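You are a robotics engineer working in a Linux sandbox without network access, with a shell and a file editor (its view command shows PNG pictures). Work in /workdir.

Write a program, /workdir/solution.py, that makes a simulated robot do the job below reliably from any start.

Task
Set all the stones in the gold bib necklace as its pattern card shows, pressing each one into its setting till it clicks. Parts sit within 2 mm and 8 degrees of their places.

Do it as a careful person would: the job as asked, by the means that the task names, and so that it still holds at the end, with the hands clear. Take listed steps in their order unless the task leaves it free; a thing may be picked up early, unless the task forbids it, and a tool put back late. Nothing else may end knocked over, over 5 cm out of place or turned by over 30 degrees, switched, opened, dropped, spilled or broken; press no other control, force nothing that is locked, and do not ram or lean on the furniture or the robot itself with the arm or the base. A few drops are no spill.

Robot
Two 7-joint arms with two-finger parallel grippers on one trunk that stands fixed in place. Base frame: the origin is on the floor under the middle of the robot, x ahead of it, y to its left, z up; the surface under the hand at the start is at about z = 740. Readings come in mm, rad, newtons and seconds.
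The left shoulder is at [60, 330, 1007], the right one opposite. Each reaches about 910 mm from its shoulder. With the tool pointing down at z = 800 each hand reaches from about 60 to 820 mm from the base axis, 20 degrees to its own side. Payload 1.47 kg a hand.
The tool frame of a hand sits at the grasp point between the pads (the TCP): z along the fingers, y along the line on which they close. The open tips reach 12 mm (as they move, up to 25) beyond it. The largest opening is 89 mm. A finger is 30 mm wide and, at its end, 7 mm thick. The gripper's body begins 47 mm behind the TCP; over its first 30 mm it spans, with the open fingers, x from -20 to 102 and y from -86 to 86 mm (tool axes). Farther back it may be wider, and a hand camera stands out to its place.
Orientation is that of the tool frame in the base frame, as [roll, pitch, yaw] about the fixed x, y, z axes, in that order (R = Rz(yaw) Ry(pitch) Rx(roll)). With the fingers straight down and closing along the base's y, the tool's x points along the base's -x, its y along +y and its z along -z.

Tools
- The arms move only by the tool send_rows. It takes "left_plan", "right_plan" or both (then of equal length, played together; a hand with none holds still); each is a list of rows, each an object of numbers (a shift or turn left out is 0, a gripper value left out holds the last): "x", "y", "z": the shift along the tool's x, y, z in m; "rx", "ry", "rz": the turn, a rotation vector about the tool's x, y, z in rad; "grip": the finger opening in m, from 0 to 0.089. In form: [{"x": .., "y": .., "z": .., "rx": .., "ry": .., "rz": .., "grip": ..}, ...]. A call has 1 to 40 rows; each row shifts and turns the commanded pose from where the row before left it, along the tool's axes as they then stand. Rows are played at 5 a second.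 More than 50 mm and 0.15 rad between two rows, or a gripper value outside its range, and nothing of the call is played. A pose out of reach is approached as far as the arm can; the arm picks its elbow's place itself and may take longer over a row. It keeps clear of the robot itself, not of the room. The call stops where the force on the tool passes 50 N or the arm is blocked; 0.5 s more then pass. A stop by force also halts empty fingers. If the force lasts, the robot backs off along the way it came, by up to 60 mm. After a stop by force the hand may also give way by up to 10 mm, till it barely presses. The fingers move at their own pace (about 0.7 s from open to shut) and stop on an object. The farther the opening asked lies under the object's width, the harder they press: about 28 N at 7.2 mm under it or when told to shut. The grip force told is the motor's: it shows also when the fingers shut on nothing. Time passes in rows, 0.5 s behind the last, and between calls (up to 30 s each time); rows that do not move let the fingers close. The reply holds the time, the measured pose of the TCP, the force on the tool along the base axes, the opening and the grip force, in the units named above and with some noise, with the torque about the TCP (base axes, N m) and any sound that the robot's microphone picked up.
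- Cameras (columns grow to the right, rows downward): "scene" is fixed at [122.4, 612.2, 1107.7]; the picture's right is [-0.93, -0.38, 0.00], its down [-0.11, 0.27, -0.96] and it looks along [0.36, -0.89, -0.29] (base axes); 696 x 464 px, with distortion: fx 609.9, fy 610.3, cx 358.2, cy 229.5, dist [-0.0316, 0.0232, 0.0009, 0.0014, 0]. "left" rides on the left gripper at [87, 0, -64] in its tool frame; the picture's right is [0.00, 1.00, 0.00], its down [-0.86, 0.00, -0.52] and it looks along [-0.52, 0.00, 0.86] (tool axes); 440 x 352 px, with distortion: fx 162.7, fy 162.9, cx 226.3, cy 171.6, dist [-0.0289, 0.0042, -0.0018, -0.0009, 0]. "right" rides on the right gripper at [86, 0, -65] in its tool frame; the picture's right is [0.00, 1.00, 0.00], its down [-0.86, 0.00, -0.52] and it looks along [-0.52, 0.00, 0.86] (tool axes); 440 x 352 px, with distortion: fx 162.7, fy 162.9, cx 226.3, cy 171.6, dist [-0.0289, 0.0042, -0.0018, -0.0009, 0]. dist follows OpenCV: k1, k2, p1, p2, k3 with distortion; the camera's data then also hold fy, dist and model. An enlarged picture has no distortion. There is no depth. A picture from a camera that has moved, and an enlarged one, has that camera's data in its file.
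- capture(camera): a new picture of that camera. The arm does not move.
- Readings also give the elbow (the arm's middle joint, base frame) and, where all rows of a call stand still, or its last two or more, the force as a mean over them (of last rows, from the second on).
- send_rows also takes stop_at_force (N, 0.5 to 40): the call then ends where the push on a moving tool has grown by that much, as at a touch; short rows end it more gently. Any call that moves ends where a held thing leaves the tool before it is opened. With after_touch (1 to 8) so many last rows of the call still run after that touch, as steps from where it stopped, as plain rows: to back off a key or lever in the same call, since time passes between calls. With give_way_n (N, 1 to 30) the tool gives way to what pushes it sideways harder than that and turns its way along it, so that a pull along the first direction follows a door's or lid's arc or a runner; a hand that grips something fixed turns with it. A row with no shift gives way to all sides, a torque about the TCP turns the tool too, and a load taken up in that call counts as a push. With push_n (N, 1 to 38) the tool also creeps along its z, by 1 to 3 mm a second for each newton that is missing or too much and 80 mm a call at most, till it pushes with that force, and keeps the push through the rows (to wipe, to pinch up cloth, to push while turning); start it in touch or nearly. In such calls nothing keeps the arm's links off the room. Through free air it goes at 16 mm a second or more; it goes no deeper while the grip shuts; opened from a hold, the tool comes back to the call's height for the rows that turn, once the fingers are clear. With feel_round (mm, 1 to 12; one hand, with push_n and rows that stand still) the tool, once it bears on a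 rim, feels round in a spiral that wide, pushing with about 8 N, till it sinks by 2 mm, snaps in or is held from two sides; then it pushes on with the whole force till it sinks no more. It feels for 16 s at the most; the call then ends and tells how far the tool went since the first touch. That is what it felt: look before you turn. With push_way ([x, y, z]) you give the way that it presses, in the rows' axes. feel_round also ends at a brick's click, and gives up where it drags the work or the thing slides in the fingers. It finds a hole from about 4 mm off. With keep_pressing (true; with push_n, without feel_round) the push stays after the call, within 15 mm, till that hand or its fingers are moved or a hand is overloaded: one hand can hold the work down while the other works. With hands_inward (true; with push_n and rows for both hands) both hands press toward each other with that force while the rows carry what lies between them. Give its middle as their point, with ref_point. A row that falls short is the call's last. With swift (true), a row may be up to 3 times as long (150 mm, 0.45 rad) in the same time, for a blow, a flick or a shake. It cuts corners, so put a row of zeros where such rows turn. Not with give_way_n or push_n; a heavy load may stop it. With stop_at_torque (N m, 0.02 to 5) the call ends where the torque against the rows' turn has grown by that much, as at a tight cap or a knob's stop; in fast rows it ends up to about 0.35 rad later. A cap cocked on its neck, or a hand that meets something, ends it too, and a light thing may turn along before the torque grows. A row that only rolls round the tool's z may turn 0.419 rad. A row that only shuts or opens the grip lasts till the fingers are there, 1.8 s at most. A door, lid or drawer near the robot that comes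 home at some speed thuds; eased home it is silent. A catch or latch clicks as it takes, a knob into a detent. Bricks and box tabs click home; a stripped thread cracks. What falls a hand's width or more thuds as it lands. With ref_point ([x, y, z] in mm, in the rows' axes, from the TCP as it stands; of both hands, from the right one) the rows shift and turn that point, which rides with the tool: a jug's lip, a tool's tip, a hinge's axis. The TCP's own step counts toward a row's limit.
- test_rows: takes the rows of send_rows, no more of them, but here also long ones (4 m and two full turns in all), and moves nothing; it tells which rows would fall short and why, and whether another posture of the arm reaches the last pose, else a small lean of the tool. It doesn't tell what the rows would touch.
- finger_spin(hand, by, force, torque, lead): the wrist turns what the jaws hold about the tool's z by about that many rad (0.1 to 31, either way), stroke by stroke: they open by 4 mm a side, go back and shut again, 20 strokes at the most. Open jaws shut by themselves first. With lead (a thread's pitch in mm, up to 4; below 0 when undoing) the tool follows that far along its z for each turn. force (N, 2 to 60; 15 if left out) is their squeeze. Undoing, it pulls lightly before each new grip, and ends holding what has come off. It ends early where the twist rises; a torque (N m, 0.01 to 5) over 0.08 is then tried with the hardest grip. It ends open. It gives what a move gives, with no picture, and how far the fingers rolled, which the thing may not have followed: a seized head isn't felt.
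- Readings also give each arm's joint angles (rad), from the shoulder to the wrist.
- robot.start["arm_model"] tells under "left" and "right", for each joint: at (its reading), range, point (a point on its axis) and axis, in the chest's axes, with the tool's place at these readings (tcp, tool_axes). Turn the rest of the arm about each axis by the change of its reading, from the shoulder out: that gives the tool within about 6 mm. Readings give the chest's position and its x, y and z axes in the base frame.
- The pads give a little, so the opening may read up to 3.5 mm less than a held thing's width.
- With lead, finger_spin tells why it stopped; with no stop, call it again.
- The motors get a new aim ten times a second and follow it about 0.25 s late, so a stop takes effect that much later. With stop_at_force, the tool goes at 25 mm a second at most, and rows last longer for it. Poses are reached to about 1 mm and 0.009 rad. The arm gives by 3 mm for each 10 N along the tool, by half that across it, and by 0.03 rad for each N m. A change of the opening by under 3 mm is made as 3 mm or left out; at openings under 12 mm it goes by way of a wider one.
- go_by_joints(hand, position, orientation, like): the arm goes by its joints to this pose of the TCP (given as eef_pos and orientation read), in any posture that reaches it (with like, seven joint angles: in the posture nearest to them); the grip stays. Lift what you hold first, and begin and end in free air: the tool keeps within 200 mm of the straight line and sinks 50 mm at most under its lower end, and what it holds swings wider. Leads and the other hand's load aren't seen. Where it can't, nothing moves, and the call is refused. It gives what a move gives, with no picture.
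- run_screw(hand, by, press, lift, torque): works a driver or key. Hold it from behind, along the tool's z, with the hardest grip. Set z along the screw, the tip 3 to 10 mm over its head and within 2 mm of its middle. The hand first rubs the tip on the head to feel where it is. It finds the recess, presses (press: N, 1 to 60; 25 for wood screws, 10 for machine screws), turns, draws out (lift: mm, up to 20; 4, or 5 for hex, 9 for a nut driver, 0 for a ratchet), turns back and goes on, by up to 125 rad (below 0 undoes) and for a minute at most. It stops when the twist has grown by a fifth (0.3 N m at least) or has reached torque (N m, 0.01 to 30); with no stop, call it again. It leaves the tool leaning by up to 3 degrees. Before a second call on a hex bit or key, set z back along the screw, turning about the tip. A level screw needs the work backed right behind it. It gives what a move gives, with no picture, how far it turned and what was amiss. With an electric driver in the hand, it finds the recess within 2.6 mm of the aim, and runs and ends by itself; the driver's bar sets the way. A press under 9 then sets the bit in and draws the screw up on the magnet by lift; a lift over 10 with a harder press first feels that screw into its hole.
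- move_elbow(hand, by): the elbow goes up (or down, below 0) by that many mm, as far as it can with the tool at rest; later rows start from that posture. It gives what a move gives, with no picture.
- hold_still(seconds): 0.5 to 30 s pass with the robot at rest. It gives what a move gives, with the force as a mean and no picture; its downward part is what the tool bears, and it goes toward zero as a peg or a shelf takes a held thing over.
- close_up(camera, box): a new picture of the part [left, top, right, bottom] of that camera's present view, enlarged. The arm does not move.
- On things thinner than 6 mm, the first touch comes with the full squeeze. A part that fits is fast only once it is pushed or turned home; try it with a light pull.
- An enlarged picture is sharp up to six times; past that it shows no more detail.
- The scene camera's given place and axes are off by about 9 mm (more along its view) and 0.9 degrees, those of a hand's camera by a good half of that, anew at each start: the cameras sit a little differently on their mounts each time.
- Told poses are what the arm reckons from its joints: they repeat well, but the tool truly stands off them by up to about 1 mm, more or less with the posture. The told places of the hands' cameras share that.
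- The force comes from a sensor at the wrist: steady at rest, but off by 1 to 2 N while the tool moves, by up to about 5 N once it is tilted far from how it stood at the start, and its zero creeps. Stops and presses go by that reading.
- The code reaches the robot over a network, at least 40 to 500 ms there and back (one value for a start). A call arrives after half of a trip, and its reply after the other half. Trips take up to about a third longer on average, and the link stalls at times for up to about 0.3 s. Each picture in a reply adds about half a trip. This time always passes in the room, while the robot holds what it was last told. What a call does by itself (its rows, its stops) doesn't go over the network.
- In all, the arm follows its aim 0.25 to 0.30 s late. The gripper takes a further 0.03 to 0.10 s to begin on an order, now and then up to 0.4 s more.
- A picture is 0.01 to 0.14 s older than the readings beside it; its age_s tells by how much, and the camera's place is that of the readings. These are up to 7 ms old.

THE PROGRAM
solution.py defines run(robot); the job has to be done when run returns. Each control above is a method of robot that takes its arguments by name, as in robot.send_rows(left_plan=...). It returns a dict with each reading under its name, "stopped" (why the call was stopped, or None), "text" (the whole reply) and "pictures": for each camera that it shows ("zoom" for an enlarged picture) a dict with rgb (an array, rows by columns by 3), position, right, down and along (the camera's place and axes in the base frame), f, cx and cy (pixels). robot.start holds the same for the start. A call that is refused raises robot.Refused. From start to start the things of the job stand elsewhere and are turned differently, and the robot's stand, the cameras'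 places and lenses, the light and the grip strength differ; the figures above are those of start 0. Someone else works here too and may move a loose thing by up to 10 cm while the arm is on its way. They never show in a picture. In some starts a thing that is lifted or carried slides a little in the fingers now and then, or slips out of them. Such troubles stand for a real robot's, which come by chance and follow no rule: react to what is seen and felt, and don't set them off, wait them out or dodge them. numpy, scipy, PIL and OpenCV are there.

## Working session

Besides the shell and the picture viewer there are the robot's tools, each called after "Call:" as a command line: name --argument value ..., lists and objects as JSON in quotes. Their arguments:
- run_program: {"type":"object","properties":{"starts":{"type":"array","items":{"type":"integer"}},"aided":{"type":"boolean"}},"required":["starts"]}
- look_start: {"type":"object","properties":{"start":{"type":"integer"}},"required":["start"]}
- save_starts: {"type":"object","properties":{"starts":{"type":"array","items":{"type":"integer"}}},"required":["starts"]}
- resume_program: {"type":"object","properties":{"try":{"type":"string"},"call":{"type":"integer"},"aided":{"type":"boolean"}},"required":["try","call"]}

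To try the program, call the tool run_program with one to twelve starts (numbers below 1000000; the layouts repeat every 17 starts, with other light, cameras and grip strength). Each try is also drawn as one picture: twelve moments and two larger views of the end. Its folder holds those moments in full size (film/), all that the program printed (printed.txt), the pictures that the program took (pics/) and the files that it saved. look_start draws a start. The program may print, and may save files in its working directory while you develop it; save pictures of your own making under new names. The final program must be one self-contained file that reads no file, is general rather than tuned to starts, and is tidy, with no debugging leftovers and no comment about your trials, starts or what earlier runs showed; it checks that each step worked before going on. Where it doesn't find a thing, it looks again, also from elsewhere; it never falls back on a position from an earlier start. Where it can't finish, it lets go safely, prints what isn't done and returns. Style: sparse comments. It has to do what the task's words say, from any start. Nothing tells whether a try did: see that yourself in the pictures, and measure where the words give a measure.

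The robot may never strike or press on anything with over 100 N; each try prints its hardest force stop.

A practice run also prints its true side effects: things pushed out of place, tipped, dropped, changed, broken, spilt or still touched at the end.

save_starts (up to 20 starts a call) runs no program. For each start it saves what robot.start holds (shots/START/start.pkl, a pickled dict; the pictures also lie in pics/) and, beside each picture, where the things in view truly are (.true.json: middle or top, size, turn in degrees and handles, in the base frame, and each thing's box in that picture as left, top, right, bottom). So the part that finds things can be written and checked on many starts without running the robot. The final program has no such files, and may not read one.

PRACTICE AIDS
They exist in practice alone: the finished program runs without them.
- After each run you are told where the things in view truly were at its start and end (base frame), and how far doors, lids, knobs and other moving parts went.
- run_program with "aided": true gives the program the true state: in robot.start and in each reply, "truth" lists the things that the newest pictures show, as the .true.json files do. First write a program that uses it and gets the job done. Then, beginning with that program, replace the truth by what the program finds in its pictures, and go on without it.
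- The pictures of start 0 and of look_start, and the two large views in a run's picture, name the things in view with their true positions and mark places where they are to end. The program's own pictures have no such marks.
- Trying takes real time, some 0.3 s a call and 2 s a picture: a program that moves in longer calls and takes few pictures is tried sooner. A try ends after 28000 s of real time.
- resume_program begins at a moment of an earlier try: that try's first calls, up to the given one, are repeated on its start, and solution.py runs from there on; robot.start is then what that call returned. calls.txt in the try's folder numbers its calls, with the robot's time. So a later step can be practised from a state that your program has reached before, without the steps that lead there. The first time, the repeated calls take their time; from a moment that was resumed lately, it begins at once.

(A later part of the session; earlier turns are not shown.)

```bash
cd /workdir; ls; ls dev dev/src; wc -l dev/src/*; cat dev/build.sh; cat dev/src/h_plan.py
```

```text
dev
pics
runs
shots
solution.py
start0
dev:
ba0.py
ba1.py
build.sh
calls.py
e1.py
e2.py
e3.py
e4.py
e5.py
e6.py
ed.py
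fake.py
k1.py
lay.py
layouts.pkl
logwrap.py
mkset.py
mont.py
off.py
patch.py
placings.pkl
setfit.py
show.py
src
src_v11
src_v12
src_v13
src_v14
src_v15
stats.py
story.py
t1.py
t10.py
t11.py
t12.py
t13.py
t14.py
t15.py
t16.py
t17.py
t18.py
t2.py
t3.py
t4.py
t5.py
t6.py
t7.py
t8.py
t9.py
tumble.pkl
v0.py
x1.py
x2.py
x3.py
xlib.py

dev/src:
a_base.py
b_model.py
c_arm.py
d_view.py
e_bib.py
f_card.py
g_stones.py
h_plan.py
i_job.py
   55 dev/src/a_base.py
  138 dev/src/b_model.py
  192 dev/src/c_arm.py
  110 dev/src/d_view.py
   98 dev/src/e_bib.py
   56 dev/src/f_card.py
  127 dev/src/g_stones.py
  188 dev/src/h_plan.py
  473 dev/src/i_job.py
 1437 total
#!/bin/bash
cd /workdir; cat dev/src/*.py $1 dev/logwrap.py > solution.py; python3 -c "import ast;ast.parse(open('solution.py').read())"; python3 -m pyflakes solution.py 2>/dev/null

# ---------------------------------------------------------------- choosing grasps

CRUISE = TABLE + 73
CARD_WIDTH = 420.
LEANS = np.array([0, -10, 10, -15, 15, -20, 20, -25, 25, -30]) * DEG


@dataclass(eq=False)
class Stone:
    cut: Cut
    pose: Pose
    colour: np.ndarray
    score: float
    checked: bool = False

    @property
    def foot(self):
        return self.cut.foot(self.pose)

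    @property
    def upright(self):
        return self.pose.tilt < 3 * DEG

    @property
    def tumbled(self):
        return self.pose.tilt > 45 * DEG

    @property
    def upside_down(self):
        return self.pose.tilt > 150 * DEG

    @property
    def on_board(self):
        return self.foot[2] > BOARD_TOP - 5

    def holds(self):
        """Bearings of the lines on which the jaws can close on it, each with how much it is disliked."""
        if self.tumbled and not self.upside_down:
            axis = bearing(self.pose.rot[:, 2])
            return [(axis + np.pi / 2, 0.), (axis, 6.)]
        return [(bearing(self.pose.rot @ level(hold)), 4. * (rank >= self.cut.sure))
                for rank, hold in enumerate(self.cut.holds)]

    def span(self, line):
        """Its width along a line, and the greatest height at which both jaws still meet it."""
        corners = self.pose(self.cut.corners)
        across = corners @ level(line)
        return np.ptp(across), min(corners[side > side.max() - 1.4, 2].max() for side in (across, -across)) - 1


@dataclass
class Grasp:
    aim: np.ndarray
    width: float
    opening: float
    slack: float  # how much higher than aimed the jaws would still hold
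    roll: float  # by leaning this much more, the hand turns the stone's crown upward
    final: bool  # the stone can go to its seat without being put down
    lift: float = 0.  # how far the aim was raised to clear what lies round the stone

    def above(self):
        return np.r_[self.aim[:2], max(CRUISE, self.aim[2] + 15), self.aim[3:]]

    def lift_over(self, points):
        """How much higher the hand must stay for the closing fingers to pass over the points."""
        lean = self.aim[4]
        x, y, z = tool_at(self.aim).inverse()(points).T
        x, depth = x * np.copysign(1, lean), TIP + 0.7 - z
        lift = np.minimum(depth / np.cos(lean), (16 + x) / (np.sin(abs(lean)) + 1e-6))
        return lift[(x < 16) & (np.abs(y) < self.opening / 2 + 8.5 + depth / 5)].max(initial=0.)


def hand_corners(opening):
    knuckle = 56 + 0.34 * opening
    return np.vstack([box((-16, 16), (-knuckle, knuckle), [-48]), box((-38, 38), (-52, 52), (-60, -150)),
                      box([-57], (-30, 30), (-78, -122)), box((75, 111), (-21, 21), (-60, -100)),
                      at_height(ellipse(53, 53, 8), -170.)])


def spare_reach(aim):
    """Below 0 where the arm would be folded tight or, which weighs more, stretched straight."""
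    tool = tool_at(aim)
    wrist, along = tool(-247 * UP) - SHOULDER, tool.rot[:, 2]
    stretch = np.linalg.norm(wrist - 76 * unit(wrist - along * (wrist @ along)))
    return min(6 * (641 - stretch), stretch - 165)


class Room:
    """Where the hand may be: over the ground that the stones lie on, short of the card and within reach."""

    def __init__(self, board, card):
        self.board, self.card = board, card
        self.right, self.left = board.pos[1] - 190, board.pos[1] + 190

    def include(self, stones):
        sides = sorted(stone.foot[1] for stone in stones)
        self.right = min([self.right] + [side - 40 for side in sides[1:]])
        self.left = max([self.left] + [side + 40 for side in sides[:-1]])

    def off_board(self, points):
        """How far points lie beside the board; below 0 over it."""
        local = self.board.inverse()(points)[..., :2]
        return np.maximum(BOARD[0] - local, local - BOARD[1]).max(-1)

    def off_card(self, points):
        """How far points lie before the card, which leans back, or beside it."""
        x, y, z = self.card.inverse()(points).T
        return np.maximum(0.55 * z - x, np.abs(y) - CARD_WIDTH / 2)

    def spare(self, aim, opening):
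        tool = tool_at(aim)
        corners = tool(hand_corners(opening))
        _, y, z = corners.T
        return min(min(y.min(), tool(-205 * UP)[1] - 110) - min(self.right, aim[1] - 25),
                   max(self.left, aim[1] + 25) - y[z < TABLE + 140].max(initial=-np.inf),
                   self.off_card(corners).min() - 15, 2 * (z.min() - TABLE - 40), spare_reach(aim))

    def round_board(self, away, z):
        """Points all round the board at a distance and a height."""
        (a, b), (c, d) = BOARD + [[-away], [away]]
        return at_height(self.board(edge_samples(np.array([(a, b), (c, b), (c, d), (a, d), (a, b)]), 0.)[0]), z)


def finger_gap(pos, heading, opening, points):
    """The gap between the fingertips round `pos` and the nearest of the points."""
    local = np.abs((points - pos) @ spin(heading))
    return np.maximum(local[:, 0] - 16, local[:, 1] - opening / 2 - 7.5).min(initial=np.inf)


def points_of(placed):
    return np.vstack([np.zeros((0, 3))] + [pose(solid.points) for solid, pose in placed])


def grasps(stone, board):
    """Each way to hold a stone with the fingertips just clear of the ground, and how much it is disliked.

    Beside the stone's own lines, those of the board are offered: they may be the only ones with room.
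    A stone to be rolled is held near the fingers' middle, so that it comes down together with them.
    """
    foot, holds = stone.foot, stone.holds()
    leans = [0.] if stone.upright and stone.on_board else LEANS
    for rank, (line, cost) in enumerate(holds + [(board.yaw, 15.), (board.yaw + np.pi / 2, 15.)]):
        (width, top), own = stone.span(line), rank < len(holds)
        opening = width + (5 if foot[2] > PLATE_LEVEL - 1 else 8)
        cost += 2 * stone.upside_down * stone.span(line + np.pi / 2)[0]
        for heading in wrap(line + np.array([1, -1]) * np.pi / 2):
            roll, usual = 0., 8
            if own and stone.on_board and stone.upside_down:
                roll, usual = 81 * DEG, 1.5
            elif own and stone.on_board and stone.tumbled and stone.pose.rot[:, 2] @ level(heading) > 0.4:
                roll, usual = 50 * DEG, 4
            for lean, shift in product(leans, (0, -5, 5, -9, 9, -11.5, 11.5)):
                along = shift - np.sign(lean) * usual
                z = foot[2] + (1.3 + (15 + along * np.sign(lean)) * np.sin(abs(lean)) if lean else 3.)
                if abs(heading) < HEADING_LIMIT and abs(along) < 14:
                    aim = np.r_[at_height(foot, z) - attitude(heading, lean) @ [along, 0, TIP], heading, lean]
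                    final = own and stone.upright and not lean and not shift
                    yield (Grasp(aim, width, opening, top - z, roll * (lean + roll < 52 * DEG), final),
                           cost + 0.8 * abs(shift) + 6 * (abs(along) > 10))


def choose_grasp(stone, obstacles, room, now, seat, neighbours, failed):
    """The best grasp for a stone. Those like the aims in `failed` are avoided."""
    def nearby(points):
        return points[np.linalg.norm(points - stone.foot, axis=1) < 50]

    obstacles = nearby(np.vstack([obstacles, room.round_board(0, BOARD_TOP)]))
    behind = room.off_board(stone.pose(stone.cut.corners)).max()
    rim = nearby(room.round_board(behind + 2, TRAY_RIM))  # beside the board, a tray may stand close behind the stone
    rim_cost = 5 * (stone.foot[2] < TABLE + 2 and behind < 75)
    options = []
    for grasp, cost in grasps(stone, room.board):
        heading, lean = grasp.aim[3:]
        grasp.lift = grasp.lift_over(obstacles)
        grasp.aim, grasp.slack = raised(grasp.aim, grasp.lift), grasp.slack - grasp.lift
        cost += 4 * grasp.lift + 50 * max(0, 1.3 - grasp.slack) + rim_cost * grasp.lift_over(rim)
        cost += 25 * abs(lean + grasp.roll / 2) - 50 * bool(grasp.roll) + abs(heading - now[3])
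        cost += 2 * max(0, -room.spare(grasp.aim, grasp.opening))
        cost += sum(np.interp(np.linalg.norm(aim - grasp.aim), (0, 6, 40), (35, 12, 0)) * np.cos(heading - aim[3]) ** 4
                    for aim in failed)
        heading += wrap(seat.yaw - stone.pose.yaw, stone.cut.period)
        detour = 100 + 10 * abs(heading) if stone.upright and abs(stone.foot[2] - BOARD_TOP) < 1 else 6
        if grasp.final:
            direct = 3 * abs(heading) + 6 * max(0, 2.5 - finger_gap(seat.pos, heading, grasp.width + 4, neighbours))
            grasp.final = not grasp.lift and abs(heading) < HEADING_LIMIT and direct < detour
        options.append((cost + (direct if grasp.final else detour), grasp))
    return min(options, key=lambda option: option[0])[1]
```

```bash
cd /workdir; cat dev/src/i_job.py
```

```text
# ---------------------------------------------------------------- the job

RELAY_SPOTS = np.array([(-30., 0.), (-5., -28.), (-5., 28.), (22., 0.)])
SURVEY_STATIONS = ((-130, 0, 257), (-50, 90, 210), (-190, -70, 230))
SURVEY_TILES = [(u, v) for u, vs in ((-215, (-235, 255)), (-25, (-235, 255, 10)), (-215, [10]), (165, (-235, 255)))
                for v in vs]
note = lambda *a, **k: None


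class Job:
    def __init__(self, robot):
        self.robot = robot
        self.arm = Arm(robot)
        self.eye = Eye(robot, self.arm)
        self.bib = self.room = self.white = self.tints = None
        self.bib_touched = False
        self.todo = list(range(len(LAYOUT)))
        self.loose = {}
        self.shunned, self.failed = [], []

    def setting(self, index):
        return self.bib @ Pose(SEATS[index], np.eye(3))

    def seat(self, index):
        """Where a stone rests in its setting before it is pressed home."""
        return self.bib @ Pose(SEATS[index] + RESTING * UP, np.eye(3))

    def done(self):
        return [index for index in range(len(LAYOUT)) if index not in self.todo]

    def grounds_under(self, pos):
        """The heights that a stone at this place may lie on, the likeliest first."""
        if cv2.pointPolygonTest(BIB_OUTLINE.astype(np.float32), tuple(self.bib.inverse()(pos)[:2]), False) > 0:
            return [PLATE_LEVEL + RESTING, PLATE_LEVEL + 4.5]
        away = self.room.off_board(pos)
        return [BOARD_TOP] if away < 0 else [TABLE] if away < 30 else [TRAY_FLOOR, TABLE]

    def lifted(self):
        now = self.arm.aim
        return raised(now, max(0, CRUISE - now[2]))

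    def travel(self, aim, grip=None):
        """Goes to an aim above the work. Larger turns are made upright and over the bib."""
        now, way = self.arm.aim, [self.lifted()]
        if abs(aim[3] - now[3]) > 0.3:
            local = np.clip(self.bib.inverse()(now[:3]), [-130, -60, 0], [-15, 60, 200])
            hub = at_height(self.bib(local), max(CRUISE, min(now[2], aim[2])))
            way += [np.r_[hub, now[3], 0], np.r_[hub, aim[3], 0]]
        return self.arm.go(*way, aim, grip=grip)

    def over_bib(self, u, v, height, lean=0.):
        return np.r_[self.bib([u, v, height]), self.bib.yaw, lean]

    # -- getting to know the bench

    def park_left(self):
        start = self.robot.start
        axes = Rotation.from_euler('xyz', start['left_orientation']).as_matrix()
        shift = (np.array([330., 310., 1120.]) - start['left_eef_pos']) @ axes / 1000
        count = int(np.linalg.norm(shift) / 0.035) + 1
        self.robot.send_rows(left_plan=[dict(zip('xyz', (shift / count).tolist()))] * count)

    def find_bib(self):
        for pos in ((440, -200, 1050), (580, -200, 1050), (440, -80, 1050), (480, -310, 1050)):
            self.arm.go(np.r_[pos, 0.85 * self.arm.aim[3], 0], np.r_[pos, 0, 0], np.r_[pos, 0, 30 * DEG], grip=88)
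            view = self.eye.look()
            match, bib = spot_bib(view)
            note('bib', match, bib.pos)
            if match > 0.75:
                self.bib = bib
                if self.calibrate(view):
                    return
        raise Trouble('the necklace was not found')

    def look_at_bib(self, margin):
        return self.eye.look(self.bib(at_height(BIB_EDGE + margin * unit(BIB_EDGE - BIB_MIDDLE[:2]), 0.)))

    def calibrate(self, first_view):
        """Views of the bib from three sides give both its place and how the camera sits on the hand."""
        views = []
        for heading, height in ((0, 155), (0, 85), (-90, 85), (-90, 155), (90, 155), (90, 85)):
            heading = self.bib.yaw + heading * DEG
            pos = self.bib(BIB_MIDDLE + height * UP) - 45 * level(heading)
            self.arm.go(np.r_[pos, self.arm.aim[3], 0], np.r_[pos, heading, 0], grip=0)
            views.append(self.look_at_bib(20))
        self.eye.register(views + [first_view])
        bib, mount, agreeing = fit_bib(views, self.bib, self.eye.mount, (14, 8, 4, 2, 1, 1), calibrate=True)
        note('calibrated', bib.pos, bib.yaw, mount, agreeing, self.eye.offset, self.eye.on_tool.pos)
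        if agreeing > 120:
            self.bib, self.eye.mount = bib, mount
        return agreeing > 120

    def track_bib(self):
        """The bib has some play between its pins. If it is farther off than that, it is sought anew."""
        for height in (None, 200, 290):
            if height:
                self.travel(self.over_bib(-130, 0, height, 31 * DEG))
                self.bib = spot_bib(self.eye.look())[1]
            self.travel(self.over_bib(-130, 0, 120), grip=0)
            bib, _, agreeing = fit_bib([self.look_at_bib(20)], self.bib, self.eye.mount, (12, 6, 3, 1.5, 1))
            note('track', bib(BIB_MIDDLE) - self.bib(BIB_MIDDLE), bib.yaw - self.bib.yaw, agreeing)
            if agreeing > 150:
                self.bib, self.bib_touched = bib, False
                return
        raise Trouble('the necklace was lost from sight')

    def read_pattern(self):
        for u, v in ((15, 0), (-30, 70), (-30, -70), (-80, 0)):
            self.travel(self.over_bib(u, v, 357, 45 * DEG), grip=88)
            view = self.eye.look()
            pattern = read_card(view.rgb)
            if pattern:
                self.white, self.tints, foot = pattern
                left, right = view.ground(foot, TABLE)
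                self.room = Room(self.bib, Pose((left + right) / 2, spin(bearing(left - right) - np.pi / 2)))
                note('card', self.room.card.pos - self.bib.pos, self.room.card.yaw / DEG)
                return
        raise Trouble('the pattern card could not be read')

    # -- finding the stones

    def misfit(self, colour, index):
        """How badly a colour suits a seat, the more so if the card shows it on another stone of that cut."""
        gaps = np.linalg.norm(self.tints - colour, axis=1)
        return 3 * gaps[index] - 2 * min(gap for gap, (cut, *_) in zip(gaps, LAYOUT) if cut is LAYOUT[index][0])

    def stone(self, view, cut, score, pose):
        return Stone(cut, pose, tint(colour_of(view, cut, pose), self.white), score)

    def look_closely(self, cut, feet, reach):
        """Beside the board a stone can only have fallen, so there it is tried in every pose."""
        view = self.eye.look(feet[0] + box((-12 - reach, 12 + reach), (-12 - reach, 12 + reach), (0, 12)))
        sure = 0.62 if 0 < self.room.off_board(feet[0]) < 42 or self.failed else 0.42
        stone = self.stone(view, cut, *Edges(view).find_stone(cut, feet, reach, sure))
        note('close', cut.name, stone.score, stone.foot, stone.foot - feet[0], stone.pose.tilt / DEG,
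             view=view, cut=cut, pose=stone.pose)
        return stone

    def may_lie_at(self, pos):
        """Rules out the set stones, those drawn on the card and what is far from the work."""
        u, v, _ = self.bib.inverse()(pos)
        return (abs(v) < 320 and -340 < u < 200 and self.room.off_card(pos) > 10
                and all(apart(pos, self.seat(index).pos) > 10 for index in self.done()))

    def doubts(self, stone):
        """How often a stone was sought at this one's place in vain."""
        return sum(apart(stone.foot, spot) < 10 for spot in self.shunned)

    def stones_in(self, view, seats):
        edges, found = Edges(view), []
        smooth = cv2.blur(view.rgb, (7, 7))
        for pixel in blobs(view, TABLE + 12):
            z = self.grounds_under(view.ground(pixel, PLATE_LEVEL + 5))[0]
            foot = view.ground(pixel, z + 7) - 7 * UP
            colour = tint(smooth[int(pixel[1]), int(pixel[0])], self.white)
            for cut in {LAYOUT[i][0] for i in seats if self.misfit(colour, i) < 0.7 and self.may_lie_at(foot)}:
                score, pose = edges.find(cut, cut.upright(foot), 7)
                if score > 0.13 and view.shows(view.project(pose(cut.corners))).all():
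                    found.append(self.stone(view, cut, score, pose))
        return found

    def allot(self, found):
        """Gives each empty seat the likeliest of the stones found, none of them twice."""
        offers = [(stone.score - 0.3 * self.misfit(stone.colour, i) - 0.15 * self.doubts(stone), i, stone)
                  for stone in found for i in self.todo
                  if stone.cut is LAYOUT[i][0] and self.misfit(stone.colour, i) < 0.6]
        self.loose = {}
        for _, index, stone in sorted(offers, key=lambda offer: -offer[0]):
            if index not in self.loose and all(apart(stone.foot, other.foot) > 13 for other in self.loose.values()):
                self.loose[index] = stone

    def sift(self, found):
        """Allots the stones found. Doubtful ones must bear an enlarged look, the more so in an odd place."""
        while True:
            self.allot(found)
            stone = next((stone for stone in self.loose.values() if not stone.checked), None)
            if stone is None:
                return
            found.remove(stone)
            if stone.score < 0.4:
                stone = self.look_closely(stone.cut, [stone.foot], 6)
            u, v, _ = self.bib.inverse()(stone.foot)
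            odd = u > 75 or abs(v) > 265 or self.doubts(stone)
            if stone.score > (0.38 if odd else 0.28) and self.may_lie_at(stone.foot):
                stone.checked = True
                found.append(stone)

    def survey(self):
        """Looks the bench over, from more sides if need be, until each empty seat has its stone."""
        found, missing = list(self.loose.values()), [i for i in self.todo if i not in self.loose]
        for station in SURVEY_STATIONS:
            self.travel(self.over_bib(*station, 31 * DEG), grip=0)
            for count, (u, v) in enumerate(SURVEY_TILES, 1):
                view = self.eye.look(self.bib(box((u - 116, u + 116), (v - 145, v + 145), [-15])))
                found += self.stones_in(view, missing)
                if count >= 4:
                    self.sift(found)
                    trusted = [stone for stone in self.loose.values() if not self.doubts(stone)]
                    if sum(stone.score > 0.33 and stone.upright for stone in trusted) == len(self.todo):
                        break
            note('survey', count, {i: (s.foot.round().tolist(), round(float(s.score), 2)) for i, s in self.loose.items() if i in missing})
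            if len(trusted) == len(self.todo):
                return

    def inspect(self, index, reach):
        """Looks at a seat's stone from close by. Tells whether it is there."""
        foot = self.loose[index].foot
        feet = [foot] if self.in_setting(index) else [at_height(foot, z) for z in self.grounds_under(foot)]
        stone = self.look_closely(LAYOUT[index][0], feet, reach)
        note('inspect', index, stone.score, self.misfit(stone.colour, index))
        if stone.score > 0.3 and self.misfit(stone.colour, index) < 0.75 and self.may_lie_at(stone.foot):
            self.loose[index], stone.checked = stone, True
            return True
        self.shunned.append(foot)
        return False

    # -- handling a stone

    def plan(self, index):
        neighbours = points_of((LAYOUT[i][0], self.setting(i)) for i in self.done())
        obstacles = np.vstack([neighbours, self.bib(EDGE_POINTS),
                               points_of((cut.setting, self.setting(i)) for i, (cut, *_) in enumerate(LAYOUT)),
                               points_of((other.cut, other.pose) for i, other in self.loose.items() if i != index)])
        return choose_grasp(self.loose[index], obstacles, self.room, self.arm.aim, self.seat(index), neighbours,
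                            self.failed)

    def approach(self, index):
        """Brings the open jaws over a seat's stone, as it lies now. Gives the grasp, or None."""
        grasp = self.plan(index)
        for _ in range(3):
            self.travel(grasp.above(), grasp.opening)
            if not self.inspect(index, 12):
                self.failed.append(grasp.aim)
                del self.loose[index]
                return None
            grasp = self.plan(index)
            change = grasp.above() - self.arm.aim
            if np.linalg.norm(change[:3]) < 8 and np.hypot(*change[3:]) < 0.3:
                break
        if self.travel(grasp.above(), grasp.opening):
            return grasp
        self.failed.append(grasp.aim)
        return None

    def pick(self, index, grasp):
        """Takes hold of a seat's stone. Gives its pose in the hand, or None."""
        arm, stone = self.arm, self.loose[index]
        if stone.on_board or grasp.lift:
            if not arm.move(grasp.aim, step=5., feel=5.):
                arm.shift(1.5 * UP)
        else:
            if arm.move(raised(grasp.aim, 1), step=5., feel=5.):
                arm.touch(raised(grasp.aim, -9))
            note('floor', arm.pos[2] - grasp.aim[2])
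            arm.shift(np.clip(grasp.aim[2] + 1 - arm.pos[2], 1., 1.5 if grasp.aim[4] else 3.) * UP)
        self.bib_touched |= stone.on_board and not grasp.final
        high = arm.pos[2] - grasp.aim[2]
        if high < max(grasp.slack, 1.5):
            arm.grip(max(0, grasp.width - (8 if grasp.final else 14)))
            if not arm.holding:
                self.shunned.append(self.loose.pop(index).foot)
        hold = Pose(arm.pos, arm.rot).inverse() @ stone.pose
        note('picked', grasp.aim[3:] / DEG, arm.pos - grasp.aim[:3], arm.width - grasp.width, hold.pos, grasp.final, grasp.roll / DEG, arm.holding, grasp.lift, grasp.slack)
        hold.pos[1] -= hold(STONE_MIDDLE)[1]
        if arm.holding and -10 < arm.width - grasp.width < 4.5 and not arm.popped:
            grasp.final &= abs(high) < 2 and abs(arm.width - grasp.width) < 1.5
            return hold
        self.failed.append(grasp.aim)
        self.let_go(max(grasp.opening, arm.width + 4 * arm.holding))
        return None

    def let_go(self, opening):
        self.arm.grip(opening)
        self.arm.move(self.lifted())

    def set_down(self):
        """Sinks till the held stone bears on something and lets it go. Tells whether it was still held."""
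        arm = self.arm
        if arm.holding:
            arm.touch(raised(arm.aim, TABLE + 10 - arm.aim[2]))
        held = arm.holding
        note('set down', arm.pos, held)
        self.let_go(arm.width + 6)
        return held

    def carry(self, aim):
        return self.travel(raised(aim, max(12, CRUISE - aim[2]))) and self.arm.holding

    def relay(self, index, grasp, hold):
        """Stands the stone on the board inside the neck ring, where it can be taken anew."""
        arm, stone, cut = self.arm, self.loose[index], LAYOUT[index][0]
        heading, lean = grasp.aim[3:]
        if grasp.roll:
            heading, lean = 85 * DEG, lean + grasp.roll
        elif stone.tumbled:  # it is laid crosswise, since only a hand turned sideways has the room to roll it
            axis = heading if stone.upside_down else bearing(stone.pose.rot[:, 2])
            heading, lean = heading + wrap(np.pi / 2 - axis, np.pi), 0.
            heading -= np.pi * np.sign(heading) * (abs(heading) > 1.8)
        elif not lean:
            heading = np.clip(self.heading_for(cut, hold), -1.8, 1.8)
        turned = Pose(np.zeros(3), attitude(heading, lean))
        lowest = turned(np.vstack([hold(cut.corners), box((-15, 15), [0], [TIP])]))[:, 2].min()
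        offset = np.r_[at_height(turned(hold(STONE_MIDDLE)), lowest), -heading, -lean]
        others = [other.foot for i, other in self.loose.items() if i != index]
        spots = sorted(self.bib(at_height(RELAY_SPOTS + [0, 20 * (lean > 52 * DEG)], -PLATE)),
                       key=lambda spot: -min([45.] + [apart(spot, other) for other in others])
                       - min(0, spare_reach(np.r_[spot, 0, 0] - offset)))
        for spot in spots:
            aim = np.r_[spot, 0, 0] - offset
            if not self.carry(aim) or arm.move(raised(aim, 5), step=5., feel=5.):
                break
        stone.pose = standing(*spot, (turned @ hold).yaw)
        return self.set_down()

    def heading_for(self, cut, hold):
        now = Pose(self.arm.pos, self.arm.rot) @ hold
        return self.arm.aim[3] + wrap(self.bib.yaw - now.yaw, cut.period)

    def seating_aim(self, index, hold):
        heading = self.heading_for(LAYOUT[index][0], hold)
        return np.r_[self.seat(index).pos - attitude(heading) @ hold.pos, heading, 0]

    def line_up(self, index, hold):
        """Sees the held stone and its setting in one picture. Gives the aim that brings them together, or None."""
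        cut, base = LAYOUT[index][0], self.setting(index)
        held = Pose(self.arm.pos, self.arm.rot) @ hold
        view = self.eye.look(np.vstack([held(1.2 * cut.corners), base(1.25 * cut.setting.corners)]))
        expected, edges = view.tool @ hold, Edges(view)
        score, seen = edges.find(cut, [Pose(expected.pos, spin(expected.yaw + turn * DEG)) for turn in (0, -5, 5)], 4)
        freer, loose = edges.refine(cut, seen, 'xyrdab')
        note('in hand', score, (seen.pos - expected.pos) @ view.tool.rot, wrap(seen.yaw - expected.yaw) / DEG,
             freer, loose.pos[2] - seen.pos[2], loose.tilt / DEG, view=view, cut=cut, pose=seen)
        if score < 0.22 or np.linalg.norm(seen.pos - expected.pos) > 1.7 or (
                freer > score + 0.04 and (loose.tilt > 4 * DEG or abs(loose.pos[2] - seen.pos[2]) > 3)):
            return None
        view.free &= 1 - view.mask(seen(1.06 * cut.corners))
        score, setting = Edges(view).find(cut.setting, [base], 4, 'xy')
        note('setting', index, score, setting.pos - base.pos, view=view, cut=cut, pose=setting)
        if score < 0.2:
            return None
        self.bib = Pose(self.bib.pos + setting.pos - base.pos, self.bib.rot)
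        return self.seating_aim(index, view.tool.inverse() @ seen)

    def land(self, aim):
        """Sinks the stone into its setting. If it bears on the rim, it is lifted and tried again."""
        arm = self.arm
        if not arm.move(raised(aim, 9), step=6., feel=5.):
            return False
        miss = np.zeros(5)
        for allowed in (0.55, 0.55, 1.):
            if not arm.move(raised(aim - miss, 3.5), step=3., feel=5.):
                return False
            arm.touch(raised(aim - miss, -8))
            note('landed', arm.pos - aim[:3])
            if arm.pos[2] < aim[2] + allowed:
                return True
            miss[:2] = 0.6 * (arm.pos - aim[:3])[:2]
        return False

    def place(self, index, grasp, hold):
        """Puts the held stone into its setting or, failing that, down for a new grasp. False if it is lost."""
        for _ in range(2 * grasp.final):
            aim = self.seating_aim(index, hold)
            if not self.carry(aim - np.r_[15 * level(aim[3]), 0, 0]):
                break
            self.bib_touched = True
            aim = self.line_up(index, hold)
            if aim is None:
                break
            if self.land(aim) and self.arm.holding:
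                self.let_go(self.arm.width + 4)
                self.loose[index].pose = self.seat(index)
                return True
        return self.arm.holding and self.relay(index, grasp, hold)

    def in_setting(self, index):
        stone, seat = self.loose[index], self.seat(index)
        return (np.linalg.norm(stone.foot - seat.pos) < 1.7 and stone.upright
                and abs(wrap(stone.pose.yaw - seat.yaw, stone.cut.period)) < 12 * DEG)

    def press(self, index):
        """Presses the stone down with the shut fingertips till it clicks."""
        arm = self.arm
        top = np.r_[self.seat(index).pos + (STONE_HEIGHT + TIP) * UP, arm.aim[3], 0]
        arm.move(raised(top, CRUISE - top[2]), grip=0, rest=1)
        arm.clicked, self.bib_touched = False, True
        if arm.move(raised(top, 3), step=5., feel=5., rest=2):
            unloaded, sink = arm.force, 7.
            arm.pressing = True
            for _ in range(16):
                load = arm.force - unloaded
                if arm.clicked or load[2] > 43 or arm.pos[2] < top[2] - 4.5:
                    break
                if not arm.shift(np.r_[0.3 * load[:2], -sink], step=2., rest=2):
                    break
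                sink = np.clip((46 - (arm.force - unloaded)[2]) / 3.5, 1., 4.)
                note('  load', arm.force - unloaded, arm.pos - top[:3], arm.aim[:3] - top[:3])
            note('pressed', index, arm.clicked)
            arm.pressing = False
            arm.move(raised(top, 5), step=6.)
        arm.move(self.lifted())
        return arm.clicked

    def review(self):
        """A pop tells that a set stone has come loose. Each is looked for, and pressed again if it is there."""
        self.arm.popped = False
        self.track_bib()
        for index in self.done():
            cut, setting = LAYOUT[index][0], self.setting(index)
            self.travel(np.r_[at_height(setting.pos, CRUISE), self.bib.yaw, 0], grip=30)
            view = self.eye.look(setting(1.5 * cut.corners))
            score, pose = Edges(view).find(cut, [setting, self.seat(index)], 2)
            note('review', index, score, pose.pos - setting.pos, view=view, cut=cut, pose=pose)
            if score > 0.3 and apart(pose.pos, setting.pos) < 2.5:
                self.press(index)
            else:
                self.todo.append(index)

    def set_stone(self, index):
        self.shunned, self.failed = [], []
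        for _ in range(10):
            if self.arm.popped:
                self.review()
            if self.bib_touched:
                self.track_bib()
            if index not in self.loose:
                self.survey()
            if index not in self.loose:
                return
            grasp = self.approach(index)
            hold = grasp and self.pick(index, grasp)
            if not hold:
                continue
            if not self.place(index, grasp, hold):
                del self.loose[index]
            elif self.in_setting(index) and self.inspect(index, 4) and self.in_setting(index) and self.press(index):
                del self.loose[index]
                self.todo.remove(index)
                return

    def work(self):
        self.park_left()
        self.find_bib()
        self.read_pattern()
        self.survey()
        self.room.include(self.loose.values())
        self.arm.linkage.elbow_limit = min(self.arm.linkage.elbow_limit, self.room.right + 150)
        for _ in range(3):
            for index in list(self.todo):
                self.set_stone(index)

    def withdraw(self):
        """Sets down what the hand may hold and takes it clear of the work."""
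        if self.arm.holding:
            self.set_down()
        self.arm.move(self.lifted())
        if self.bib:
            self.travel(self.over_bib(-130, 0, 200, 31 * DEG))


def run(robot):
    job = Job(robot)
    try:
        job.work()
    except (Trouble, robot.Refused) as trouble:
        print('Stopped:', trouble)
    job.withdraw()
    for index in job.todo:
        print(f'Not set: the {LAYOUT[index][0].name} stone at {SEATS[index][:2].round()} on the bib')
    if not job.todo:
        print('All stones are set.')
```

```bash
cd /workdir; cat dev/src/a_base.py dev/src/b_model.py dev/src/c_arm.py
```

```text
"""Sets the stones of the bib necklace as its pattern card shows. Units: mm, rad, N."""
from dataclasses import dataclass
from itertools import product

import cv2
import numpy as np
from scipy import ndimage, optimize
from scipy.spatial.transform import Rotation

UP = np.array([0., 0., 1.])
TABLE = 740.
DEG = np.pi / 180


class Trouble(Exception):
    pass


def unit(v):
    return v / np.linalg.norm(v, axis=-1, keepdims=True)


def wrap(angle, period=2 * np.pi):
    return (angle + period / 2) % period - period / 2


def rotation(vector):
    return cv2.Rodrigues(np.asarray(vector, float))[0]


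def spin(angle):
    return rotation(angle * UP)


def level(angle):
    return np.array([np.cos(angle), np.sin(angle), 0.])


def bearing(vector):
    return np.arctan2(vector[1], vector[0])


def apart(first, second):
    return np.linalg.norm(first[:2] - second[:2])


def at_height(points, z):
    points = np.asarray(points, float)[..., :2]
    return np.concatenate([points, np.full(points.shape[:-1] + (1,), z)], -1)


def attitude(heading, lean=0.):
    """Tool axes with the camera's side facing `heading` and raised by `lean`; the jaws close level."""
    return Rotation.from_euler('ZXY', [heading, np.pi, lean]).as_matrix()


# ---------------------------------------------------------------- the parts
# The bib's frame: origin in the middle of the neck opening, x away from the pendant, z on the plate.

STONE_HEIGHT = 11.45
STONE_MIDDLE = 5.1 * UP
CROWN = ((0., 1.), (7.5, 1.), (10.1, 0.8), (STONE_HEIGHT, 0.52))
BEZEL = ((0., 1.92), (3.6, 1.92), (3.6, 1.05), (2.57, 0.35), (0.1, 0.35))
PLATE = 3.0
PLATE_LEVEL = TABLE + 23
RESTING = 1.8
BOARD = np.array([[-184., -107.], [74., 107.]])
BOARD_TOP = PLATE_LEVEL - PLATE
TRAY_FLOOR, TRAY_RIM = TABLE + 4, TABLE + 9


def mirrored(half):
    half = np.array(half, float)
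    return np.vstack([half, half[half[:, 1] > 0][::-1] * [1, -1]])


def ellipse(a, b, corners=16, phase=0.):
    angles = phase + np.arange(corners) * 2 * np.pi / corners
    return np.c_[a * np.cos(angles), b * np.sin(angles)]


def square(half, flat=0.7):
    return half * mirrored([(1, flat), (flat, 1), (-flat, 1), (-1, flat)])


def side_normals(outline):
    return unit(np.roll(outline, -1, 0) - outline)[:, ::-1] * [1, -1]


def grown(outline, by):
    normals = side_normals(outline)
    before = np.roll(normals, 1, 0)
    return outline + by * (normals + before) / (1 + (normals * before).sum(1, keepdims=True))


class Solid:
    """Points on the edges of a surface through a series of rings, each with the two faces that meet there."""

    def __init__(self, rings, closed):
        rings = np.array(rings)
        self.corners = rings.reshape(-1, 3)
        ahead = np.roll(rings, -1, 1)
        facets = unit(np.cross(ahead[:-1] - rings[:-1], rings[1:] - rings[:-1]))
        lid = np.tile(UP, (1, rings.shape[1], 1))
        faces = np.concatenate([-lid, facets, lid] if closed else [facets[:1], facets, facets[-1:]])
        edges = [np.stack([rings, ahead, faces[:-1], faces[1:]], 2)]
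        if closed:
            edges.append(np.stack([rings[:-1], rings[1:], facets, np.roll(facets, 1, 1)], 2))
        edges = np.concatenate(edges).reshape(-1, 4, 3)
        lengths = np.linalg.norm(edges[:, 1] - edges[:, 0], axis=1)
        counts = np.maximum(1, (lengths / 0.9).astype(int))
        shares = np.concatenate([(np.arange(n) + 1) / (n + 1) for n in counts])
        edges = edges.repeat(counts, 0)
        self.points = edges[:, 0] + shares[:, None] * (edges[:, 1] - edges[:, 0])
        self.tangents = unit(edges[:, 1] - edges[:, 0])
        self.faces = edges[:, 2:]


class Cut(Solid):
    """A stone's shape: its outline, how often it repeats in a turn, and the lines the jaws can hold it on."""

    def __init__(self, name, outline, repeats, holds, poor_holds=()):
        super().__init__([at_height(outline * scale, z) for z, scale in CROWN], closed=True)
        self.name, self.outline, self.period = name, outline, 2 * np.pi / repeats
        self.holds, self.sure = np.r_[holds, poor_holds] * DEG, len(holds)
        self.setting = Solid([at_height(grown(outline, by), z) for z, by in BEZEL], closed=False)

    def upright(self, foot):
        return [Pose(foot, spin(yaw)) for yaw in np.arange(0, self.period - 0.01, 7.5 * DEG)]

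    def tumbled(self, foot):
        """Sets of like poses of a stone that lies upside down, on its side or aslant."""
        sides = {round(bearing(normal) % self.period, 2) for normal, a, b in
                 zip(side_normals(self.outline), self.outline, np.roll(self.outline, -1, 0))
                 if abs((a + b) @ unit(b - a)) < np.linalg.norm(b - a) + 1}
        sets = [[pose.rot @ rotation([0, np.pi, 0]) for pose in self.upright(foot)]]
        sets += [[spin(yaw) @ rotation([0, tilt, 0]) @ spin(-side) for side in sides for yaw in yaws]
                 for tilt in np.array([65, 90, 120, 150]) * DEG for yaws in np.arange(0, 360, 10).reshape(4, -1) * DEG]
        return [[Pose(foot - self.foot(Pose(np.zeros(3), turn)), turn) for turn in turns] for turns in sets]

    def foot(self, pose):
        """The point under the stone's middle, as low as its lowest corner."""
        return at_height(pose(STONE_MIDDLE), pose(self.corners)[:, 2].min())


ANY_WAY = np.arange(0.5, 8) * 22.5
SMALL_ROUND = Cut('small round', ellipse(8, 8), 16, ANY_WAY)
BIG_ROUND = Cut('big round', ellipse(9.5, 9.5), 16, ANY_WAY)
OVAL = Cut('oval', ellipse(11, 8), 2, [90], [0])
HEXAGON = Cut('hexagon', ellipse(11, 11, 6, np.pi / 6), 6, (0, 60, 120))
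SMALL_SQUARE = Cut('small square', square(8), 4, (0, 90), (45, 135))
BIG_SQUARE = Cut('big square', square(10), 4, (0, 90), (45, 135))
TEARDROP = Cut('teardrop', mirrored([(14.1, 0), (8.6, 4.45), (2.35, 8.05), (-2.9, 10), (-7.1, 9.55), (-10.7, 7.45),
                                     (-13.15, 4.05), (-14.05, 0)]), 1, [90], [0])

# Cut, distance from the neck's middle and bearing. Those that the jaws can hold in fewest ways come first.
LAYOUT = ((HEXAGON, 82, 0), (BIG_SQUARE, 116, 0), (OVAL, 116, 19), (OVAL, 116, -19), (TEARDROP, 155, 0),
          (SMALL_SQUARE, 82, 46), (SMALL_SQUARE, 82, -46), (BIG_ROUND, 82, 23), (BIG_ROUND, 82, -23),
          (SMALL_ROUND, 116, 38), (SMALL_ROUND, 116, -38), (SMALL_ROUND, 82, 69), (SMALL_ROUND, 82, -69))
SEATS = [np.array([-r * np.cos(a * DEG), r * np.sin(a * DEG), 0.]) for _, r, a in LAYOUT]
BIB_EDGE = mirrored([(-9.24, 71.17), (-26.91, 92.67), (-48.41, 86.97), (-68.00, 83.41), (-96.37, 86.52),
                     (-112.98, 67.53), (-125.45, 47.39), (-139.03, 26.67), (-170.09, 14.46), (-176.3, 0)])
NECK_EDGE = np.array([63.75 * level(a * DEG)[:2] - [0.65, 0] for a in range(260, 99, -5)])
BIB_OUTLINE = np.vstack([BIB_EDGE, NECK_EDGE])
BIB_MIDDLE = np.array([-85., 0., 0.])


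@dataclass
class Pose:
    pos: np.ndarray
    rot: np.ndarray

    def __call__(self, points):
        return np.asarray(points) @ self.rot.T + self.pos

    def __matmul__(self, other):
        return Pose(self(other.pos), self.rot @ other.rot)

    def inverse(self):
        return Pose(-self.pos @ self.rot, self.rot.T)

    @property
    def yaw(self):
        return bearing(self.rot[:, 0])

    @property
    def tilt(self):
        return np.arccos(np.clip(self.rot[2, 2], -1, 1))


def standing(x, y, z, yaw):
    return Pose(np.array([x, y, z], float), spin(yaw))


# ---------------------------------------------------------------- the arm
# An aim is [x, y, z, heading, lean] of the right hand.

TIP = 25.
CAMERA_AT = np.array([86.2, 0., -65.])
SHOULDER = np.array([60., -330., 1007.])
HEADING_LIMIT = 112 * DEG


def tool_at(aim):
    return Pose(np.array(aim[:3]), attitude(*aim[3:]))


def raised(aim, by):
    return aim + [0, 0, by, 0, 0]


def turn_between(first, second):
    return Rotation.from_matrix(first.T @ second).as_rotvec()


def route(aims, step=30., eased=True):
    """The aims of the rows that lead along straight legs from the first aim to the last."""
    rows = []
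    for start, goal in zip(aims, aims[1:]):
        span = goal - start
        rolls_only = not span[:3].any() and not start[4] and not goal[4]
        count = max(np.linalg.norm(span[:3]) / step, np.hypot(*span[3:]) / (0.24 if rolls_only else 0.095))
        shares = np.linspace(0, 1, int(np.ceil(count)) + 1)[1:]
        rows += [start + span * (share ** 2 * (3 - 2 * share) if eased else share) for share in shares]
    return rows


class Linkage:
    """The arm's joints, to foresee where a move takes the elbow."""

    def __init__(self, start):
        model, chest = start['arm_model']['right'], np.array(start['chest position'])
        self.zero, self.limits = np.array(model['at']), np.array(model['range']).T
        self.points, self.axes = model['point'] + chest, unit(np.array(model['axis']))
        self.tool = Pose(model['tcp'] + chest, Rotation.from_matrix(np.transpose(model['tool_axes'])).as_matrix())
        self.limits[:, [0, 2]] = [[-1.35], [1.35]]
        self.elbow_limit = SHOULDER[1] - 5

    def place(self, joints):
        frame, points, axes = Pose(np.zeros(3), np.eye(3)), [], []
        for point, axis, angle in zip(self.points, self.axes, joints - self.zero):
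            points.append(frame(point))
            axes.append(frame.rot @ axis)
            turn = rotation(axis * angle)
            frame = frame @ Pose(point - turn @ point, turn)
        tool = frame @ self.tool
        return tool, np.hstack([np.cross(axes, tool.pos - points), axes]).T, points[3]

    def reach(self, joints, goal):
        for _ in range(2):
            tool, jacobian, _ = self.place(joints)
            change = np.linalg.pinv(jacobian) @ np.r_[goal.pos - tool.pos, tool.rot @ turn_between(tool.rot, goal.rot)]
            joints = joints + change / max(1., np.abs(change).max() / 0.4)
        return joints

    def ease(self, joints):
        """How far the elbow and the joints are from their limits, in mm or the like."""
        _, side, height = self.place(joints)[2]
        travel = np.minimum(joints - self.limits[0], self.limits[1] - joints).min()
        return min(side - self.elbow_limit, -130 - side, height - 1030, 100 * travel - 5)

    def outlook(self, joints, rows):
        """How many of the rows can be played at ease, and the least ease on the way."""
        least = self.ease(joints)
        floor = min(0, least - 3)
        for count in range(0, len(rows), 2):
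            joints = self.reach(joints, tool_at(rows[min(count + 1, len(rows) - 1)]))
            least = min(least, self.ease(joints))
            if least < floor:
                return count, least
        return len(rows), least

    def swings(self, joints):
        """Runs of postures that swing the elbow round with the tool at rest."""
        tool, jacobian, _ = self.place(joints)
        for sign in (1, -1):
            way, postures = sign * np.linalg.svd(jacobian)[2][-1], [joints]
            for _ in range(12):
                idle = np.linalg.svd(self.place(postures[-1])[1])[2][-1]
                way = idle * np.sign(idle @ way)
                postures.append(self.reach(postures[-1] + 0.2 * way, tool))
                if self.ease(postures[-1]) < min(self.ease(joints), 0) - 8:
                    break
                yield postures[:0:-3][::-1]

    def prepare(self, joints, rows):
        """The swing to make before the rows, if one helps."""
        count, least = self.outlook(joints, rows)
        if count == len(rows) and least > -10:
            return []
        best, swing = max(((self.outlook(run[-1], rows), run) for run in self.swings(joints)),
                          key=lambda option: option[0], default=((0, 0), []))
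        return swing if best > (count, least) and (best[0] == len(rows) or count == 0) else []


class Arm:
    def __init__(self, robot):
        self.robot = robot
        self.linkage = Linkage(robot.start)
        self.clicked = self.popped = self.pressing = False
        self.read(robot.start)
        self.adopt_reading()

    def read(self, reply):
        self.pos = np.array(reply['right_eef_pos'], float)
        self.rot = Rotation.from_euler('xyz', reply['right_orientation']).as_matrix()
        self.force = np.array(reply.get('right_mean force', reply['right_contact_force']), float)
        self.width = reply['right_gripper_width']
        self.holding = self.width > 9 and reply['right_gripper_force'] > 8
        self.joints = np.array(reply['right_joint angles'])
        self.clicked |= any(sound in str(reply.get('heard')) for sound in ('snap', 'click'))
        self.popped |= 'pop' in str(reply.get('heard'))

    def adopt_reading(self):
        heading = np.arctan2(self.rot[0, 1], -self.rot[1, 1])
        heading = wrap(heading + self.joints[6]) - self.joints[6]
        self.aim = np.r_[self.pos, heading, np.arctan2(self.rot[2, 0], -self.rot[2, 2])]
        self.aim_rot = self.rot

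    def play(self, aims, grip=None, feel=None):
        """Sends one row for each aim. Returns False if the arm was stopped or fell short.

        Rows are steps from a commanded pose that isn't told, so its estimate is drawn toward the readings.
        """
        rows, start = [], self.aim
        while np.linalg.norm(askew := turn_between(self.aim_rot, attitude(*start[3:]))) > 0.05:
            rows.append(dict(zip(('rx', 'ry', 'rz'), (0.04 * unit(askew)).tolist())))
            self.aim_rot = self.aim_rot @ rotation(0.04 * unit(askew))
        if abs(aims[0][3] - start[3]) > 0.14:  # so fast a roll needs a row to itself
            aims = [np.r_[aims[0][:3], start[3:]]] + aims
        for aim in aims:
            rot = attitude(*aim[3:])
            change = np.r_[self.aim_rot.T @ (aim - self.aim)[:3] / 1000, turn_between(self.aim_rot, rot)]
            rows.append(dict(zip(('x', 'y', 'z', 'rx', 'ry', 'rz'), change.round(7).tolist())))
            if grip is not None:
                rows[-1]['grip'] = float(np.clip(grip, 0, 88)) / 1000
            self.aim, self.aim_rot = aim, rot
        options = {'stop_at_force': feel} if feel else {}
        for first in range(0, len(rows), 40):
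            reply = self.robot.send_rows(right_plan=rows[first:first + 40], **options)
            self.read(reply)
            if reply['stopped']:
                break
        span, miss = self.aim - start, self.pos - self.aim[:3]
        astray = np.linalg.norm(miss) > 5 or np.linalg.norm(turn_between(self.rot, self.aim_rot)) > 0.05
        if reply['stopped'] and "row's line" in reply['stopped'] and np.abs(span[3:]).max() < 0.02:
            way = unit(span[:3])
            self.aim = np.r_[start[:3] + way * (way @ (self.pos - start[:3])), self.aim[3:]]
            return False
        if reply['stopped'] or (astray and not self.pressing):
            self.adopt_reading()
            return False
        if np.linalg.norm(span[:3]) > 3.5 and not self.pressing:
            self.aim = self.aim + np.r_[miss / 2, 0, 0]
        return True

    def move(self, goal, grip=None, step=30., feel=None, rest=0):
        return self.play(route([self.aim, goal], step, not feel) + [goal] * rest or [goal], grip, feel)

    def go(self, *aims, grip=None):
        """Goes through free air along the aims, with the elbow kept in."""
        rows = route([self.aim, *aims]) + [aims[-1]]
        while rows:
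            for posture in self.linkage.prepare(self.joints, rows):
                try:
                    self.read(self.robot.go_by_joints(
                        hand='right', position=self.aim[:3].tolist(), like=posture.tolist(),
                        orientation=Rotation.from_matrix(self.aim_rot).as_euler('xyz').tolist()))
                except self.robot.Refused:
                    break
            count = max(1, self.linkage.outlook(self.joints, rows)[0])  # the swing may not have come about
            if not self.play(rows[:count], grip):
                return False
            rows = rows[count:]
        return True

    def shift(self, by, **options):
        return self.move(self.aim + np.r_[by, 0, 0], **options)

    def grip(self, width):
        return self.move(self.aim, width, rest=1)

    def touch(self, goal):
        """Sinks slowly toward an aim till it meets something."""
        self.move(goal, step=1., feel=3.)
```

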